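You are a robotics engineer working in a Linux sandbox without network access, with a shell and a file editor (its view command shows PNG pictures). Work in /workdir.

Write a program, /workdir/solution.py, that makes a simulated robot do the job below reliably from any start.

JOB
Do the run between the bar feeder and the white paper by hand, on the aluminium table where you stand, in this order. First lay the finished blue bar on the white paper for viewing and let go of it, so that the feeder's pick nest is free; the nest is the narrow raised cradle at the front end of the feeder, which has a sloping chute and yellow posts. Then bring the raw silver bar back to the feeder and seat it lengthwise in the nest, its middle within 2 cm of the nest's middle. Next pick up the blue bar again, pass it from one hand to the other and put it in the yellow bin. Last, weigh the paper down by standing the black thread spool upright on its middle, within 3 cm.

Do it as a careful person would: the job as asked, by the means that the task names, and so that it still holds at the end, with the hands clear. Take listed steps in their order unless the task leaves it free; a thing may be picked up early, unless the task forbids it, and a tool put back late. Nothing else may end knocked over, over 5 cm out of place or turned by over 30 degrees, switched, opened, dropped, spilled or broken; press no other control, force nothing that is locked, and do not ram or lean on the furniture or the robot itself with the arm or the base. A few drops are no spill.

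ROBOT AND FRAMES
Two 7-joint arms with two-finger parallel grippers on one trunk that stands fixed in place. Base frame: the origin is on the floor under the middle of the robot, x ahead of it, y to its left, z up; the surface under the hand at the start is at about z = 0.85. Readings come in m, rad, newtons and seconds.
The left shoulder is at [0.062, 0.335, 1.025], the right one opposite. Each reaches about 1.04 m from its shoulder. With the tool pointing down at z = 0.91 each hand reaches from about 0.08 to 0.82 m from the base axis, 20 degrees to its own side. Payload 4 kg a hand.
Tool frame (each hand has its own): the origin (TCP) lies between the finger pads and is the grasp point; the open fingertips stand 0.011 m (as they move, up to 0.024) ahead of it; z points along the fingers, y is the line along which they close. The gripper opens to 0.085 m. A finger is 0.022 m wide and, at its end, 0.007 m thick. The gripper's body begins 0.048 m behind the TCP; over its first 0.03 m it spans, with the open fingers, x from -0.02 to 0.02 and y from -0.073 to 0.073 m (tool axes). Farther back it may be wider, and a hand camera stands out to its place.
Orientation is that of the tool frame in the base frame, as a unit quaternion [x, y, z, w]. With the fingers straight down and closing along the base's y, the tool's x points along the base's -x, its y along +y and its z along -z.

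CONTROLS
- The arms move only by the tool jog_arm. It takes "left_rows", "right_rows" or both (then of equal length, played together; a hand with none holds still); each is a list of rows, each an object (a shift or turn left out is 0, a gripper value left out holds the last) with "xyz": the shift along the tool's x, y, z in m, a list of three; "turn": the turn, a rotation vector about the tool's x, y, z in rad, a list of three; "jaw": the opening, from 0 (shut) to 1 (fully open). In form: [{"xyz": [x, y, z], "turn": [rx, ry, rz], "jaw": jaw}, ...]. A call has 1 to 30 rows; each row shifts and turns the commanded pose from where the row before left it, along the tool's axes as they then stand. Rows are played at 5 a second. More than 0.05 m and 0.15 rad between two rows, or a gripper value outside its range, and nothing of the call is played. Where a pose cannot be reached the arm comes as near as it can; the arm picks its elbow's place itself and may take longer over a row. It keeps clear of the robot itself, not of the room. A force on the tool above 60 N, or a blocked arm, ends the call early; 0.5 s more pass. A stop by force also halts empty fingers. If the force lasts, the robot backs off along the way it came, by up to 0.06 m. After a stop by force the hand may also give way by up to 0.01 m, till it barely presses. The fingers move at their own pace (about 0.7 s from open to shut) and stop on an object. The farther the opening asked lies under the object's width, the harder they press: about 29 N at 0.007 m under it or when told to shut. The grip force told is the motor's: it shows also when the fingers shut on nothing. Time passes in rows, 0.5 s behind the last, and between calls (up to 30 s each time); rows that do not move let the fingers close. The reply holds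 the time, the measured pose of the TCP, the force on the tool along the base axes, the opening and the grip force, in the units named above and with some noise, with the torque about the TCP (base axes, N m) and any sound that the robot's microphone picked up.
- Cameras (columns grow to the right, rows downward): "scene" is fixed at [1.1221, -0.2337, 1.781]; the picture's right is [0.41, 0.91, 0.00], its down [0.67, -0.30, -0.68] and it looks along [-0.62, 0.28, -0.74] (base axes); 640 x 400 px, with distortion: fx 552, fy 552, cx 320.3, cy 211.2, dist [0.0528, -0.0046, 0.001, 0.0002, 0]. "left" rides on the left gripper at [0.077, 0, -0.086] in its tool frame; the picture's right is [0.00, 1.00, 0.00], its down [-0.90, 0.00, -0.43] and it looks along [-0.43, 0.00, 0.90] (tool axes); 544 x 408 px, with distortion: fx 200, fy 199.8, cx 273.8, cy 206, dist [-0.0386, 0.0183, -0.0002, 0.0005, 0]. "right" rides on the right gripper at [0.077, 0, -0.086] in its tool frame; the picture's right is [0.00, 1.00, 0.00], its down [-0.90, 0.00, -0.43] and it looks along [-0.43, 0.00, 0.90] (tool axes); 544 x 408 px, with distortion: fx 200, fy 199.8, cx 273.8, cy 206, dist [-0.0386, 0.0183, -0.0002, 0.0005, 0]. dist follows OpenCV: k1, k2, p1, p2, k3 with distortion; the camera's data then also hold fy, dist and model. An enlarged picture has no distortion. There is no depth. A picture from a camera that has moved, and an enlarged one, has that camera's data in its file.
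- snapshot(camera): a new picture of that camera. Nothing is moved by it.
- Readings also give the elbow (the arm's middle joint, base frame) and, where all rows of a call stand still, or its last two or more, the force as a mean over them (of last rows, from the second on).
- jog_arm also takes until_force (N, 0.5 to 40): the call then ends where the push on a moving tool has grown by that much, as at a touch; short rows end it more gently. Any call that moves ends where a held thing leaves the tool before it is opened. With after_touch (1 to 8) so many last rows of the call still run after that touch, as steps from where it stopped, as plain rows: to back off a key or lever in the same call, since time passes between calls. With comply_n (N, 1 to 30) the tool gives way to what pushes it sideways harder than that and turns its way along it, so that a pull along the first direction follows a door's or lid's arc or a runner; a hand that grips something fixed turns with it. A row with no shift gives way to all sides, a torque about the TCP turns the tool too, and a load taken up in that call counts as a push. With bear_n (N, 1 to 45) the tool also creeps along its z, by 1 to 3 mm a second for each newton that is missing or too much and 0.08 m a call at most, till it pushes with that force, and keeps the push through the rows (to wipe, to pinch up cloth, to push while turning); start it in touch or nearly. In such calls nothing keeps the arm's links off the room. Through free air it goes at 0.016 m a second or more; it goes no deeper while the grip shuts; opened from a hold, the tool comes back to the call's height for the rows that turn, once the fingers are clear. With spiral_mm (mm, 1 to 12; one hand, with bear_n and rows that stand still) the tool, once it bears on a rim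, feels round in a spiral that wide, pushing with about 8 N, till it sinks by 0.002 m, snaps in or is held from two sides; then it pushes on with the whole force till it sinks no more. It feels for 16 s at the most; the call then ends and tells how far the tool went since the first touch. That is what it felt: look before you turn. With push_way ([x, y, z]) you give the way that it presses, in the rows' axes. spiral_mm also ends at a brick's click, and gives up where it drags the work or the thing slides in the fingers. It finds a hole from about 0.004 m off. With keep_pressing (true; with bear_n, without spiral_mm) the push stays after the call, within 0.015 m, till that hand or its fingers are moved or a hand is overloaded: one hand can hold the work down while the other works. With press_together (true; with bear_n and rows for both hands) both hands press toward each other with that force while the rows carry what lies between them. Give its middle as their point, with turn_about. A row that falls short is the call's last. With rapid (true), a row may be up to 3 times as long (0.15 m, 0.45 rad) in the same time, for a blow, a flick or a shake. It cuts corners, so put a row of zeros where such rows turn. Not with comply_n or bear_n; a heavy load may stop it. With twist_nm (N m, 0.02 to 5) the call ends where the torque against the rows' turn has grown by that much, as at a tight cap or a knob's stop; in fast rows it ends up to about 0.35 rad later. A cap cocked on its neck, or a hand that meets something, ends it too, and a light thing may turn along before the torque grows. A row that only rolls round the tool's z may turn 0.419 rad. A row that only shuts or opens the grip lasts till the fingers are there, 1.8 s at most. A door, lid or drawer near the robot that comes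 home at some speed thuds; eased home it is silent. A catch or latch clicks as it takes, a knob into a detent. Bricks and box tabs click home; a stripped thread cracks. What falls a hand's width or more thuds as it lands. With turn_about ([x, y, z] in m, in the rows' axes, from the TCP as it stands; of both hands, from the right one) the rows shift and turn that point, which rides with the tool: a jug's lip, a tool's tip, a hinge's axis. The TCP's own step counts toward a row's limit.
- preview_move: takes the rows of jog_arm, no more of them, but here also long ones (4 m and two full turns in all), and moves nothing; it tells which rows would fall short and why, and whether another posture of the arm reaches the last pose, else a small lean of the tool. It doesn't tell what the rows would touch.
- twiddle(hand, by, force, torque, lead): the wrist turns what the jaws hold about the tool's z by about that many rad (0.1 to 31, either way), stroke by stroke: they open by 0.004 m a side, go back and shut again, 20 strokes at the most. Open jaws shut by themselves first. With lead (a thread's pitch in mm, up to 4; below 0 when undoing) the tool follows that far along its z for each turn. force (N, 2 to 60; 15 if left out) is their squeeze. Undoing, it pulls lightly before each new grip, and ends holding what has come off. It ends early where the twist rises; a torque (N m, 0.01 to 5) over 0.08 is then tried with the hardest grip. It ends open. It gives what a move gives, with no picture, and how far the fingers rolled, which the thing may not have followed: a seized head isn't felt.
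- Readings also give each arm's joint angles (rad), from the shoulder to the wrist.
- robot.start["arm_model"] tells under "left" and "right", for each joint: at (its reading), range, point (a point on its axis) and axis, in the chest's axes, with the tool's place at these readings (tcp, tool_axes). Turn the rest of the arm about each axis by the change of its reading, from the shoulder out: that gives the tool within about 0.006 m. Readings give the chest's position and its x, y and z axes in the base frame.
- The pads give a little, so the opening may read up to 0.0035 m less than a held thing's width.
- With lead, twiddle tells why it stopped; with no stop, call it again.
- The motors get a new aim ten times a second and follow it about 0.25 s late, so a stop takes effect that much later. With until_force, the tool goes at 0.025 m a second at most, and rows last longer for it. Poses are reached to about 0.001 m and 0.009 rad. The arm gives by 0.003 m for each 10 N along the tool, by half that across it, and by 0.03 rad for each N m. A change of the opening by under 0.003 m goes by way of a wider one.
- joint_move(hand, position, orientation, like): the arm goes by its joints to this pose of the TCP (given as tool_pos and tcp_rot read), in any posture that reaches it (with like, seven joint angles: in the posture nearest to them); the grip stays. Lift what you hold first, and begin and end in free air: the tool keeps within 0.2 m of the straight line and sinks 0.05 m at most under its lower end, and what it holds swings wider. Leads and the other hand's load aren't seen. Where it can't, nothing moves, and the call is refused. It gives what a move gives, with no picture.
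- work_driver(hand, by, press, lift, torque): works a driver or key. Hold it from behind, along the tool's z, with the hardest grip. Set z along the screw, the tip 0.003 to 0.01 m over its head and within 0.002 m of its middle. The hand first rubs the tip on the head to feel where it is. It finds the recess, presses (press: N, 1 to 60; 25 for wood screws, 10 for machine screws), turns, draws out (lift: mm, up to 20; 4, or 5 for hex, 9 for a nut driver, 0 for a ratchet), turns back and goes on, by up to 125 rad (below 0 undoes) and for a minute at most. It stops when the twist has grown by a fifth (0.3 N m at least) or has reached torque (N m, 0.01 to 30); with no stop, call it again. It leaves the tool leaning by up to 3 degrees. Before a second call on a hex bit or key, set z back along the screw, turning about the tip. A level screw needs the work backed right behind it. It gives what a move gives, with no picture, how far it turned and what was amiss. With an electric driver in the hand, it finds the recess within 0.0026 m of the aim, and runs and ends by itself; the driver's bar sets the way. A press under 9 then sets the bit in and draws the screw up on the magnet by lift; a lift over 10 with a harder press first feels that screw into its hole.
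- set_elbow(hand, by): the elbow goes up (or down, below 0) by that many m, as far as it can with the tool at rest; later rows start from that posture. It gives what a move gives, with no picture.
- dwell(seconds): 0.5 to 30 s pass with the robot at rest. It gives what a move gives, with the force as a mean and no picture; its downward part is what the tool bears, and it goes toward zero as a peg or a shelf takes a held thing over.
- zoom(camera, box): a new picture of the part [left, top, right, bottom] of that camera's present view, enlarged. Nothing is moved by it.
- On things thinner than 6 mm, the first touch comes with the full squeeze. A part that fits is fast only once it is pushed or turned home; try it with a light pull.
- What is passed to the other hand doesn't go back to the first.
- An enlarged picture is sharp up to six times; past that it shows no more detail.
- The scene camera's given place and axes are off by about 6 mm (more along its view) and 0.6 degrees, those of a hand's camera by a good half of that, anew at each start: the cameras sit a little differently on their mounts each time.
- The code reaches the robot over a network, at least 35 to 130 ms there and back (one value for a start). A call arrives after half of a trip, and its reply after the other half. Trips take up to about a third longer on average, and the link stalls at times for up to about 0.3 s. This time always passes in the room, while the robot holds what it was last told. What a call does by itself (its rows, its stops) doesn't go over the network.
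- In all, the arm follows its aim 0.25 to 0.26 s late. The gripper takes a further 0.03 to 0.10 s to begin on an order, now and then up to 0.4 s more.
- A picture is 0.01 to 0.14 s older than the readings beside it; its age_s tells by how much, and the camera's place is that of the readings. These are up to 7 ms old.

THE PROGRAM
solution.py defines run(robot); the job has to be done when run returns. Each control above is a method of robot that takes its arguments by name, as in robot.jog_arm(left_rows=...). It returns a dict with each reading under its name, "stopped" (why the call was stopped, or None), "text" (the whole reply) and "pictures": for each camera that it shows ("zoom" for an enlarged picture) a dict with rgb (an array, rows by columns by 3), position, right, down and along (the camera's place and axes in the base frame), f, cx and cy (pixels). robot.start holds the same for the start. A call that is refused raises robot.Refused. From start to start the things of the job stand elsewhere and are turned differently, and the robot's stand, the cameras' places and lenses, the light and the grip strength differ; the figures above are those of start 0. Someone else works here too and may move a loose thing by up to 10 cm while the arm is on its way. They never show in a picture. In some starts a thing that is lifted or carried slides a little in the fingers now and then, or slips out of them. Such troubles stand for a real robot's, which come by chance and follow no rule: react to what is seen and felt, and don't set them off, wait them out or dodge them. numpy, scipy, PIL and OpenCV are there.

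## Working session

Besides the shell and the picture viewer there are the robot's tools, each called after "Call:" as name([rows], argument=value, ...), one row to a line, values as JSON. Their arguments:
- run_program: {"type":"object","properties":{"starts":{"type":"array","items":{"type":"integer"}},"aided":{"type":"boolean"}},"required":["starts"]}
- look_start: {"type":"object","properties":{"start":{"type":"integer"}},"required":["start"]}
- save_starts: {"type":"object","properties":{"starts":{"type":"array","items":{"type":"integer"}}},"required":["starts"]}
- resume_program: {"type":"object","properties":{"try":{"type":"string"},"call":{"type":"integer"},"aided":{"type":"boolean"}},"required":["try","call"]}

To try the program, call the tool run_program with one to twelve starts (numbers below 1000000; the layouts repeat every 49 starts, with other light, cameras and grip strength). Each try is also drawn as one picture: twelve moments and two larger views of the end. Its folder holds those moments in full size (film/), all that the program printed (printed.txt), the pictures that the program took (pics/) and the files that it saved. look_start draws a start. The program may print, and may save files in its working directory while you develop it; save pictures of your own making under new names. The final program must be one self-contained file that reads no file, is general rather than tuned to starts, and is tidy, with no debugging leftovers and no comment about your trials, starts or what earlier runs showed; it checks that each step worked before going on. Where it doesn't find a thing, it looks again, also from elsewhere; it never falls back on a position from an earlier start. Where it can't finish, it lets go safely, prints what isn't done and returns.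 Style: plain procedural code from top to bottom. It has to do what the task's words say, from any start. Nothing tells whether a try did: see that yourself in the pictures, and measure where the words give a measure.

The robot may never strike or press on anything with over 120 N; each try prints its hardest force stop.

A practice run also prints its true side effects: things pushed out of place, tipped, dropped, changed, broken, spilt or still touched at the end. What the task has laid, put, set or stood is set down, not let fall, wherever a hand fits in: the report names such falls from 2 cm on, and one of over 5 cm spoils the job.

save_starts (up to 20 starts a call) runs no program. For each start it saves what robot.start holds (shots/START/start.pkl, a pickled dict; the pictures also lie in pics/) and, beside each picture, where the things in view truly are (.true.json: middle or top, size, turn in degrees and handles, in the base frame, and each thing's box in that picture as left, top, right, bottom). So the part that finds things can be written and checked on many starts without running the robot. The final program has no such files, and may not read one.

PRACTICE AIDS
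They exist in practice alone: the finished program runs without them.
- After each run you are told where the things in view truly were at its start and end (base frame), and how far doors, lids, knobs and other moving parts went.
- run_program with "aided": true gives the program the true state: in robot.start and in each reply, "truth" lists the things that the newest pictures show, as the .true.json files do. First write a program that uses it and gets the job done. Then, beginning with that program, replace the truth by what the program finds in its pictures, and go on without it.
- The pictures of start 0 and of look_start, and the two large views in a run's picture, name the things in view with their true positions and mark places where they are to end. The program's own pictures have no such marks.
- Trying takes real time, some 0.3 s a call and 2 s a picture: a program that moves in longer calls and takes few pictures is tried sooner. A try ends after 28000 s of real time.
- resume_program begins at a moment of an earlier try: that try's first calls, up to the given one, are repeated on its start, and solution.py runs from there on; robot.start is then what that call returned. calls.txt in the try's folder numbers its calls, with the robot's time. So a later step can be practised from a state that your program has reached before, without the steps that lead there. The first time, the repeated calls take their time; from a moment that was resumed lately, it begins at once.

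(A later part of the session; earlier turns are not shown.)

View /workdir/dev/v.png

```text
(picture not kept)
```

```bash
cd /workdir && cat src/b_fit.py
```

```text
# ---------------------------------------------------------------- fitting shapes to pictures

def colour_mask(view, colour):
    """Where the picture has this colour, as 0 or 1."""
    if colour not in view["maps"]:
        smooth = cv2.GaussianBlur(view["rgb"], (0, 0), 0.7)
        hue, strength, light = cv2.split(cv2.cvtColor(smooth, cv2.COLOR_RGB2HSV))
        mask = {"blue": (hue > 94) & (hue < 120) & (strength > 95) & (light > 25),
                "yellow": (hue > 16) & (hue < 34) & (strength > 140) & (light > 50),
                "red": ((hue < 9) | (hue > 171)) & (strength > 105) & (light > 45),
                "glare": (light > 252) & (strength < 8),
                "black": (light < 0.45 * np.percentile(light, 80)) & ((strength < 110) | (light < 25))}[colour]
        view["maps"][colour] = (mask & (view["free"] > 0)).astype(np.float32)
    return view["maps"][colour]


def edge_field(rgb, free):
    """Edge direction as (cos, sin) of the doubled angle, near 1 long on any clear edge whatever its contrast."""
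    smooth = cv2.GaussianBlur(rgb.astype(np.float32), (0, 0), 0.9)
    across, down = cv2.Sobel(smooth, -1, 1, 0, scale=0.125), cv2.Sobel(smooth, -1, 0, 1, scale=0.125)
    field = np.dstack([(across ** 2 - down ** 2).mean(2), 2 * (across * down).mean(2)])
    power = np.linalg.norm(field, axis=2)
    noise = 12 * np.median(power[free > 0]) + 0.5 if free.any() else 1.0
    level = 0.5 * (cv2.dilate(power, np.ones((5, 5), np.uint8)) + power) + noise
    return (field * (free / level)[..., None]).astype(np.float32)


def edge_map(view, blur):
    """The view's edge field, spread over about 2 ** blur pixels."""
    if ("edges", blur) not in view["maps"]:
        view["maps"]["edges", blur] = (cv2.GaussianBlur(edge_map(view, 0), (0, 0), 2 ** (blur - 1)) if blur
                                       else edge_field(view["rgb"], view["free"]))
    return view["maps"]["edges", blur]


def read_map(view, image, points):
    """The image's values where the points, an array of (poses, samples, 3), fall in the view; 0 outside."""
    pixels = np.clip(project(view, points), -9, 9999).astype(np.float32)
    return np.concatenate([cv2.remap(image, pixels[first:first + 30000], None, cv2.INTER_LINEAR)
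                           for first in range(0, len(pixels), 30000)])


def share_of(views, colour, points):
    """What share of the points show this colour, of those that the hands leave in sight."""
    seen = sum(read_map(view, view["free"], points[None]).sum() for view in views)
    return sum(read_map(view, colour_mask(view, colour), points[None]).sum() for view in views) / max(seen, 1)


def box_edges(half, centre=np.eye(4)):
    points = apply(centre, corners(half))
    return [(points[i], points[j]) for i, j in itertools.combinations(range(8), 2) if i ^ j in (1, 2, 4)]


def edge_samples(segments, spacing):
    """Points along the segments, and the direction of the edge at each."""
    points, directions = [], []
    for first, last in segments:
        count = int(np.clip(round(np.linalg.norm(last - first) / spacing), 1, 24))
        points += [first + (last - first) * (index + 0.5) / count for index in range(count)]
        directions += [unit(last - first)] * count
    return np.array(points), np.array(directions)


def loop_edges(points):
    return list(zip(points, np.roll(points, 1, 0)))


def rectangle(half_x, half_y, height):
    return np.array([(x * half_x, y * half_y, height) for x, y in ((-1, -1), (1, -1), (1, 1), (-1, 1))])


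BAR_SIDES = [np.roll(rectangle(*(np.roll(BAR, -axis)[:2] - CHAMFER), side * BAR[axis - 1]), axis, 1)
             for axis in range(3) for side in (-1, 1)]
BAR_CORNERS = np.vstack(BAR_SIDES)
THREAD = np.vstack([ring(radius, z, 32) for radius, z in ((32.5, -42), (35.3, -37), (34.5, 29), (30, 34))]) * MM


def outline_of(name):
    """The edges by which the thing is recognised, in its own frame."""
    if name == "feeder":
        level = [FEEDER_LEVEL[part] for part in ("end stop", "near rail", "near post", "cover")]
        solids = part_solids(np.eye(4), level) + part_solids(seat_of(np.eye(4)), FEEDER_SLOPED.values())
        return edge_samples([edge for pose, half, _ in solids for edge in box_edges(half, pose)], 7 * MM)
    if name == "paper":
        return edge_samples(loop_edges(rectangle(*PAPER)), 10 * MM)
    if name == "bin":
        rim, floor = loop_edges(rectangle(116.5, 74, 125) * MM), loop_edges(rectangle(110.5, 68.5, 4) * MM)
        front = np.array([(114, -60, 76), (114, 60, 76)]) * MM
        return edge_samples([rim[0], rim[1], rim[3], front] + floor, 8 * MM)
    return edge_samples([edge for side in BAR_SIDES for edge in loop_edges(side)], 3 * MM)


def edge_score(views, outline, pose, solids, trials, blur=0.0):
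    """For each trial pose near this pose, how well the outline agrees with the edges, and how much of it shows."""
    points, directions = outline
    total, count = np.zeros(len(trials)), 0
    for view in views:
        eye, placed = view["pose"][:3, 3], apply(pose, points)
        seen = (read_map(view, view["free"], placed[None])[0] > 0) & ~hidden(eye, placed, solids)
        if seen.sum() < 8:
            continue
        way = unit(project(view, apply(pose, points + directions * MM)[seen]) - project(view, placed[seen]))
        normal = np.column_stack([way[:, 1] ** 2 - way[:, 0] ** 2, -2 * way[:, 0] * way[:, 1]])
        spread = blur * view["f"] / np.linalg.norm(placed[seen].mean(0) - eye)
        field = edge_map(view, int(np.clip(round(np.log2(max(2 * spread, 1))), 0, 5)))
        total += np.sum(read_map(view, field, apply(trials, points[seen])) * normal, (1, 2))
        count += seen.sum()
    return total / (count + 30)


def fit_edges(views, outline, pose, solids_at, doubt, rounds=14):
    """The pose near this one that best meets the edges, and its score.

    The doubt is how far to search, along and about the pose's own axes; a zero holds that freedom.
    """
    random = np.random.default_rng(0)
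    doubt = np.array(doubt, float)
    spread = np.diag(doubt ** 2)
    for _ in range(rounds):
        steps = random.multivariate_normal(np.zeros(6), spread, 240) * (doubt > 0)
        steps[0] = 0
        trials = pose @ make_pose(steps[:, :3], turn(steps[:, 3:]))
        blur = 0.3 * np.sqrt(np.trace(spread[:3, :3]) / np.count_nonzero(doubt[:3]))
        best = steps[np.argsort(-edge_score(views, outline, pose, solids_at(pose), trials, blur))[:16]]
        pose = pose @ make_pose(best[:, :3].mean(0), turn(best[:, 3:].mean(0)))
        spread = 0.3 * spread + 0.8 * np.cov(best.T)
    return pose, edge_score(views, outline, pose, solids_at(pose), pose[None])[0]


def fit_thing(world, name, views, starts, doubt, screens=()):
    """The best edge fit from any of the start poses, and its score."""
    others, outline = obstacles(world, without=name) + list(screens), outline_of(name)

    def solids_at(pose):
        return others + ([(pose, BAR - 0.7 * MM, 0.0)] if name in BARS else solids_of(name, pose) * (name != "bin"))

    return max((fit_edges(views, outline, start, solids_at, doubt) for start in starts), key=lambda fit: fit[1])


def in_plane(shift, yaw):
    return [shift, shift, 0, 0, 0, yaw]


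def unmasked(view):
    return dict(view, free=np.ones_like(view["free"]), maps={})


def mount_error(views, mount):
    """How a hand camera really sits, from where it sees the pads of the fully open fingers."""
    inner, outer, tip, root = 42.5, 50, 11, -26.5
    lines = [((11, inner, root), (11, inner, tip - 4)), ((11, outer, root), (11, outer, tip - 4)),
             ((-11, inner, root), (-11, inner, tip - 4)), ((-7, inner, tip), (7, inner, tip)),
             ((11, inner, root), (11, outer, root))]
    segments = [apply(np.linalg.inv(mount), np.array(line) * [MM, side * MM, MM]) for line in lines for side in (-1, 1)]
    whole = [dict(unmasked(view), pose=np.eye(4)) for view in views]
    seen, score = fit_edges(whole, edge_samples(segments, 1.5 * MM), np.eye(4), lambda at: [], [3 * MM] * 3 + [0] * 3)
    return np.linalg.inv(seen) if score > 0.27 else np.eye(4)


COMPASS = ring(1.0, 0.0, 32)[:, :2]


def silhouette(view, colour, point, radius, solids):
    """How far the blob of this colour round the point reaches each way, and where it may go on unseen."""
    mask = np.zeros_like(view["free"])
    scale = view["f"] / np.linalg.norm(point - view["pose"][:3, 3])
    cv2.circle(mask, np.clip(project(view, point), -9999, 9999).astype(int).tolist(), int(radius * scale), 1, -1)
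    speck = np.ones((max(1, int(2 * MM * scale)) | 1,) * 2, np.uint8)
    whole = cv2.morphologyEx(colour_mask(view, colour).astype(np.uint8), cv2.MORPH_OPEN, speck)
    _, labels = cv2.connectedComponents(whole)
    areas = np.bincount(labels[(mask > 0) & (whole > 0)], minlength=1)
    if areas.max() < 12:
        return None
    rows, columns = np.nonzero(np.isin(labels, np.flatnonzero(areas > 0.2 * areas.max())))
    pixels = np.column_stack([columns, rows])
    hull = cv2.convexHull(pixels.astype(np.int32))[:, 0]
    ends = hull[np.argmax(hull @ COMPASS.T, 0)]
    cut = cv2.erode(view["free"], np.ones((7, 7), np.uint8), borderValue=0)[ends[:, 1], ends[:, 0]] == 0
    eye = view["pose"][:3, 3]
    cut |= hidden(eye, eye + rays(view, ends + 3 * COMPASS) * view["f"] / scale, solids, slack=0.03)
    reach = np.sum(ends * COMPASS, 1) + 0.3
    return {"view": view, "reach": reach, "cut": cut, "middle": pixels.mean(0), "scale": scale}


def hull_gaps(blobs, points):
    """By how many millimetres the points' picture reaches beyond each blob, each way."""
    gaps = []
    for blob in blobs:
        gap = ((project(blob["view"], points) @ COMPASS.T).max(0) - blob["reach"]) / blob["scale"] / MM
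        gaps.append(np.where(blob["cut"], np.minimum(gap, 0), gap))
    return np.concatenate(gaps)


def fit_hull(blobs, points, starts, freedoms, grain=1.0):
    """The best of the poses, reached from the starts, that give the points these silhouettes, and its misfit in mm."""
    def moved(start, values):
        step = np.zeros(6)
        step[freedoms] = values
        return start @ make_pose(step[:3] * 0.05, turn(step[3:]))

    fits = []
    for start in starts:
        result = least_squares(lambda values: hull_gaps(blobs, apply(moved(start, values), points)),
                               np.zeros(len(freedoms)), loss="soft_l1", f_scale=grain, max_nfev=30)
        fits.append((result.cost, moved(start, result.x), np.percentile(np.abs(result.fun), 70)))
    return min(fits, key=lambda fit: fit[0])[1:]


def crossing_of(blobs, height):
    """Where the lines of sight to the blobs meet, drawn weakly toward this height."""
    matrix, target = 0.002 * np.outer(UP, UP), 0.002 * height * UP
    for blob in blobs:
        way = rays(blob["view"], blob["middle"])
        across = np.eye(3) - np.outer(way, way)
        matrix, target = matrix + across, target + across @ blob["view"]["pose"][:3, 3]
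    return np.linalg.solve(matrix, target)


def blobs_in(views, colour, point, radius, solids=()):
    return [blob for blob in (silhouette(view, colour, point, radius, solids) for view in views) if blob]


def upright_bar(pose):
    """The same bar with its z through whichever long side faces most upward."""
    options = pose @ make_pose(rotation=about("x", np.arange(4) * np.pi / 2))
    return options[np.argmax(options[:, 2, 2])]


def lies_flat(pose):
    return abs(pose[2, 3] - TABLE - BAR[2]) < 4 * MM and abs(pose[2, 0]) < 0.1


def laid_flat(pose):
    return flat_pose(pose[0, 3], pose[1, 3], TABLE + BAR[2], yaw_of(pose))


def measure_blue_bar(world, views, guess):
    """One view tells how the bar has shifted on the face it lies on; several give any attitude."""
    blobs = blobs_in(views, "blue", guess[:3, 3], 0.07, obstacles(world, without="blue bar"))
    if len(blobs) < min(len(views), 2):
        return None
    if len(views) == 1:
        pose, misfit = fit_hull(blobs, BAR_CORNERS, [guess], [0, 1, 5])
        pose, score = fit_thing(world, "blue bar", views, [guess, pose], in_plane(MM, 0.015))
        return pose if score > (0.2 if misfit < 3.0 else 0.38) else None
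    yaw, rise, roll = grid(np.radians([0, 45, 90, 135]), np.radians([0, 75]), np.radians([0, 45]))
    starts = make_pose(crossing_of(blobs, guess[2, 3]), about("z", yaw) @ about("y", rise) @ about("x", roll))
    pose, misfit = fit_hull(blobs, BAR_CORNERS, starts, [0, 1, 2, 3, 4, 5])
    if misfit > 3.0:
        return None
    flat, flat_score = fit_thing(world, "blue bar", views, [laid_flat(pose)], in_plane(2 * MM, 0.03))
    pose, score = fit_thing(world, "blue bar", views, [pose], [MM, MM, MM, 0.08, 0.02, 0.02])
    return flat if lies_flat(pose) or flat_score > score else upright_bar(pose)


def has_room(world, name, pose):
    """Whether the thing fits here without cutting into any other."""
    return clearance(pose[None], body_balls(name), obstacles(world, without=name) + [TABLE_SOLID])[0] > -4 * MM


def measure_raw_bar(world, views, guess):
    starts = guess @ flat_pose(*grid(np.array([-8, 0, 8]) * MM, np.array([-5, 0, 5]) * MM), 0.0, 0.0)
    pose, score = fit_thing(world, "raw bar", views, starts, in_plane(2 * MM, 0.04))
    return pose if score > 0.37 and has_room(world, "raw bar", pose) else None


def measure_paper(world, views, guess):
    """Glare on the table may hide a part of the outline; the table's own corner must not be taken for it."""
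    starts = guess @ flat_pose(*grid((-0.015, 0, 0.015), (-0.015, 0, 0.015)), 0.0, 0.0)
    pose, score = fit_thing(world, "paper", views, starts, in_plane(4 * MM, 0.03))
    border = apply(pose, 1.05 * outline_of("paper")[0])
    needed = max(0.22, 0.36 * (1 - share_of(views, "glare", border)))
    return pose if score > needed and over_table(world, border, 0.06).all() else None


def measure_bin(world, views, guess):
    blobs = blobs_in(views, "yellow", guess[:3, 3] + 0.06 * UP, 0.08)
    if not blobs:
        return None
    points = corners(np.array([116.5, 74, 62.5]) * MM) + 62.5 * MM * UP
    starts = flat_pose(*crossing_of(blobs, TABLE + 0.08)[:2], TABLE, np.radians([0, 45, 90, 135]))
    starts = np.array([guess, fit_hull(blobs, points, starts, [0, 1, 5], grain=3.0)[0]])
    starts = np.concatenate([starts, starts @ flat_pose(0.0, 0.0, 0.0, np.pi)])
    pose, score = fit_thing(world, "bin", views, starts, in_plane(3 * MM, 0.02))
    return pose if score > 0.25 else None


def standing_spool(views, name, guess):
    """A standing spool is found by its red core, and told from the other by the thread round that."""
    blobs = blobs_in(views, "red", guess[:3, 3] + 0.043 * UP, 0.025)
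    if not blobs:
        return None
    points = np.vstack([ring(13.6 * MM, 45 * MM), ring(13.6 * MM, 39 * MM)])
    start = flat_pose(*crossing_of(blobs, TABLE + 0.088)[:2], TABLE + SPOOL_HEIGHT / 2, yaw_of(guess))
    pose, misfit = fit_hull(blobs, points, [start], [0, 1])
    black = share_of(views, "black", apply(pose, ring(21 * MM, 36 * MM))) > 0.35
    return pose if misfit < 1 + 3 / blobs[0]["scale"] / MM and black == (name == "black spool") else None


def red_width(view, pose):
    """How wide the red shows at the lower end of a spool in this pose."""
    across = unit(np.cross(pose[:3, 2], pose[:3, 3] - view["pose"][:3, 3]))
    y, z = np.meshgrid(np.arange(-25, 26) * MM, np.arange(-54, -41, 2) * MM)
    points = pose[:3, 3] + y[..., None] * across + z[..., None] * pose[:3, 2]
    return read_map(view, colour_mask(view, "red"), points).max(0).sum() * MM


def lying_spool(world, views, guess):
    """The black spool on its side is found by its contour; its foot is the end with the wider red disc."""
    blobs = blobs_in(views, "black", guess[:3, 3], 0.05)
    if not blobs:
        return None
    radius, others = SPOOL_RADIUS["black spool"], obstacles(world, without="black spool")

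    def fit(start, shift, yaw):
        order = cv2.convexHull(project(views[0], apply(start, THREAD)).astype(np.float32), returnPoints=False)
        contour = edge_samples(loop_edges(THREAD[order[:, 0]]), 4 * MM)
        return fit_edges(views[:1], contour, start, lambda pose: others, [0, shift, shift, yaw, 0, 0], rounds=10)

    x, y, yaw = grid((-0.015, 0.015), (-0.015, 0.015), np.radians(np.arange(0, 180, 30)))
    middle = crossing_of(blobs, TABLE + radius)
    starts = flat_pose(middle[0] + x, middle[1] + y, TABLE + radius, yaw) @ make_pose(rotation=about("y", np.pi / 2))
    pose = max((fit(start, 8 * MM, 0.15) for start in starts), key=lambda found: found[1])[0]
    ends = pose, pose @ make_pose([0, 0, -8 * MM], about("x", np.pi))
    width, end = max((red_width(view, ends[end]), end) for view in views for end in (0, 1))
    pose, score = fit(ends[end if width > 34 * MM else 1 - end], 3 * MM, 0.05)
    return pose if score > 0.3 and share_of(views, "black", apply(pose, 0.7 * THREAD)) > 0.7 else None


def measure_spool(world, views, guess):
    pose = standing_spool(views, "black spool", guess) if guess[2, 2] > 0.7 or len(views) > 1 else None
    return lying_spool(world, views, guess) if pose is None else pose


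def measure(world, name, views, guess):
    """The thing's pose as these close views show it near the guess; None if they don't show it there."""
    if name == "feeder":
        pose, score = fit_thing(world, name, views, [guess], in_plane(2.5 * MM, 0.01))
        return pose if score > 0.23 else None
    return {"blue bar": measure_blue_bar, "raw bar": measure_raw_bar, "black spool": measure_spool,
            "bin": measure_bin, "paper": measure_paper}[name](world, views, guess)


def measure_in_hand(world, hand, view):
    """A held bar can only slide between the pads and swivel on them. It is taken to stay unless the view says not."""
    name, known, tool = world["held"][hand][0], held_pose(world, hand), tool_pose(world, hand)
    views, palm, pinch = [unmasked(view)], part_solids(tool, [PALM]), tool @ make_pose(PINCH)
    swivel, sag = grid(np.radians([-24, -12, 0, 12, 24]), np.array([0, 6]) * MM)
    swivelled = pinch @ make_pose(np.outer(sag, UP), about("y", swivel)) @ np.linalg.inv(pinch) @ known
    slides = (np.linalg.inv(known) @ pinch)[0, 3] + np.arange(-56, 57, 7) * MM
    starts = [*swivelled, *(known @ make_pose(np.outer(slides, [1, 0, 0])))]
    stayed = fit_thing(world, name, views, [known], [MM, 0.6 * MM, 0.5 * MM, 0.005, 0.008, 0.01], palm)
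    slid = fit_thing(world, name, views, starts, [2 * MM, 0.6 * MM, 1.5 * MM, 0.005, 0.04, 0.01], palm)
    pose, score = slid if slid[1] > stayed[1] + 0.025 else stayed
    return pose if score > 0.25 else known


# ---------------------------------------------------------------- finding things on the table

def peaks_of(scores, points, apart, count):
    """The indices of the best-scoring points that lie apart from each other."""
    scores, found = scores.astype(float), []
    while len(found) < count and scores.max() > 0:
        found.append(int(np.argmax(scores)))
        scores[np.linalg.norm(points - points[found[-1]], axis=1) < apart] = 0
    return found


def colour_peaks(views, colour, size, heights, count):
    """Points over the table at which several views show a blob of this colour and about this size."""
    points = np.column_stack(grid(np.arange(0.2, 1.1, 0.006), np.arange(-0.8, 0.8, 0.006), TABLE + np.array(heights)))
    votes = np.zeros(len(points))
    for view in views:
        pixels = size * view["f"] / np.linalg.norm(view["pose"][:3, 3] - [0.6, 0.0, TABLE])
        near, far = (cv2.GaussianBlur(colour_mask(view, colour), (0, 0), pixels * k) for k in (0.5, 1.5))
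        votes += np.sqrt(np.clip(2 * read_map(view, near - 0.7 * far, points[:, None])[:, 0], 0, 1.5))
    return [(points[index], votes[index]) for index in peaks_of(votes, points, 2 * size, count)]


def rectangle_peaks(views, half, height, solids, count):
    """Poses at which the views show the edges of a level rectangle at this height, best first."""
    cell = max(0.002, half[0] / 27)
    x, y = np.meshgrid(np.arange(0.15, 1.1, cell), np.arange(-0.6, 0.75, cell))
    points = np.dstack([x, y, np.full_like(x, height)])
    field, weight = 0.0, 0.6
    for view in views:
        coloured = cv2.dilate(colour_mask(view, "yellow") + colour_mask(view, "blue"), np.ones((5, 5)))
        free = read_map(view, view["free"] * (coloured == 0), points)
        coarse = points[::4, ::4]
        blocked = hidden(view["pose"][:3, 3], coarse.reshape(-1, 3), solids, slack=-0.01).reshape(coarse.shape[:2])
        free[cv2.resize(blocked.astype(np.float32), x.shape[::-1]) > 0] = 0
        sharp = min(1.0, view["f"] * cell / (view["pose"][2, 3] - height))
        field = field + sharp * edge_field(read_map(view, view["rgb"], points), free)
        weight = weight + sharp * free
    field = cv2.GaussianBlur((field / weight[..., None]).astype(np.float32), (0, 0), 1.2)
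    reach = int(np.linalg.norm(half[:2]) / cell) + 2
    ends = rectangle(half[0], half[1], 0.0)
    best, best_yaw = np.zeros(x.shape), np.zeros(x.shape)
    for yaw in np.arange(0, np.pi, 2.5 / reach):
        sides = []
        for index in range(4):
            first, last = ends[[index, (index + 1) % 4]] @ about("z", yaw).T / cell + reach
            line = np.zeros((2 * reach + 1,) * 2, np.uint8)
            cv2.line(line, np.rint(first[:2] * 16).astype(int).tolist(), np.rint(last[:2] * 16).astype(int).tolist(),
                     255, 1, cv2.LINE_AA, 4)
            facing = (field @ np.float32([-np.cos(2 * yaw), -np.sin(2 * yaw)])) * (-1) ** index
            sides.append(cv2.filter2D(facing, -1, (line / line.sum()).astype(np.float32)))
        score = np.mean(np.sqrt(np.maximum(sides, 0)), 0) ** 2
        best_yaw[score > best] = yaw
        best = np.maximum(best, score)
    points = points.reshape(-1, 3)
    return [(flat_pose(*points[index], best_yaw.flat[index]), best.flat[index])
            for index in peaks_of(best.ravel(), points, half[0], count)]


def feeder_guesses(world, views):
    """The yellow posts give the feeder's rough place for each way it may be turned; its edges tell which is right."""
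    posts = np.array([(42, 206, z) for z in range(-50, 180, 45)] + [(194, y, 178) for y in (195, 206, 217)]) * MM
    thin = []
    for view in views:
        yellow = colour_mask(view, "yellow")
        wide = cv2.dilate(cv2.morphologyEx(yellow, cv2.MORPH_OPEN, np.ones((25, 25))), np.ones((15, 15)))
        thin.append(cv2.GaussianBlur(cv2.dilate(yellow * (1 - wide), np.ones((3, 3))), (0, 0), 2))
    for yaw in sorted(np.radians(np.arange(-40, 41, 5)), key=abs):
        trials = flat_pose(*grid(np.arange(0.4, 1.1, 0.007), np.arange(-0.3, 0.7, 0.007)), TABLE + NEST_HEIGHT, yaw)
        votes = sum(read_map(view, mask, apply(trials, posts)).mean(1) for view, mask in zip(views, thin))
        for index in peaks_of(votes, trials[:, :3, 3], 0.02, 5):
            pose, score = fit_thing(world, "feeder", hand_views(views), [trials[index]], in_plane(8 * MM, 0.02))
            if score > 0.24:
                yield pose


def raw_bar_guesses(world, views):
    """The feeder is full of bright edges, so places in the open count for more."""
    hull, fits = part_solids(world["things"]["feeder"], [FEEDER_HULL]), []
    for pose, _ in rectangle_peaks(views, BAR, TABLE + 2 * BAR[2], obstacles(world, without="raw bar"), 16):
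        pose = laid_flat(pose)
        if over_table(world, pose[:3, 3], 0.0) and has_room(world, "raw bar", pose):
            pose, score = fit_thing(world, "raw bar", views, [pose], in_plane(2 * MM, 0.04))
            behind = np.mean([hidden(view["pose"][:3, 3], pose[None, :3, 3], hull) for view in views])
            fits.append((score * (1 - 0.4 * behind), pose))
    return [pose for _, pose in sorted(fits, key=lambda fit: -fit[0])]


def hand_views(views):
    return [view for view in views if view["camera"] != "scene"]


def guesses(world, name, views, standing=False):
    """Rough poses at which these wide views may show the thing, the likeliest first.

    Any dark blob may be the black spool on its side, unless only a standing one is asked for.
    """
    if name == "feeder":
        return list(itertools.islice(feeder_guesses(world, views), 1))
    if name == "blue bar":
        found = [make_pose(point) for point, _ in colour_peaks(views, "blue", 0.025, [0.015, 0.04, 0.065, 0.09], 4)]
    elif name == "bin":
        found = [make_pose(point - 0.06 * UP) for point, _ in colour_peaks(views, "yellow", 0.12, [0.06], 2)]
    elif name in SPOOL_RADIUS:
        peaks = colour_peaks(views, "red", 0.028, [0.088], 5)
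        found = [standing_spool(hand_views(views), name, make_pose(point - 0.043 * UP))
                 for point, votes in peaks if votes > min(0.3 * len(views), 1.5)]
        if name == "black spool" and not standing:
            found += [make_pose(point) for point, _ in colour_peaks(views, "black", 0.06, [SPOOL_HEIGHT / 2], 4)]
    elif name == "paper":
        found = [pose for pose, _ in rectangle_peaks(hand_views(views), PAPER, TABLE, obstacles(world), 6)
                 if over_table(world, apply(pose, corners(PAPER)), 0.06).all()]
    else:
        found = raw_bar_guesses(world, hand_views(views))
    return [pose for pose in found if pose is not None and over_table(world, pose[:3, 3], 0.0)][:3]
```

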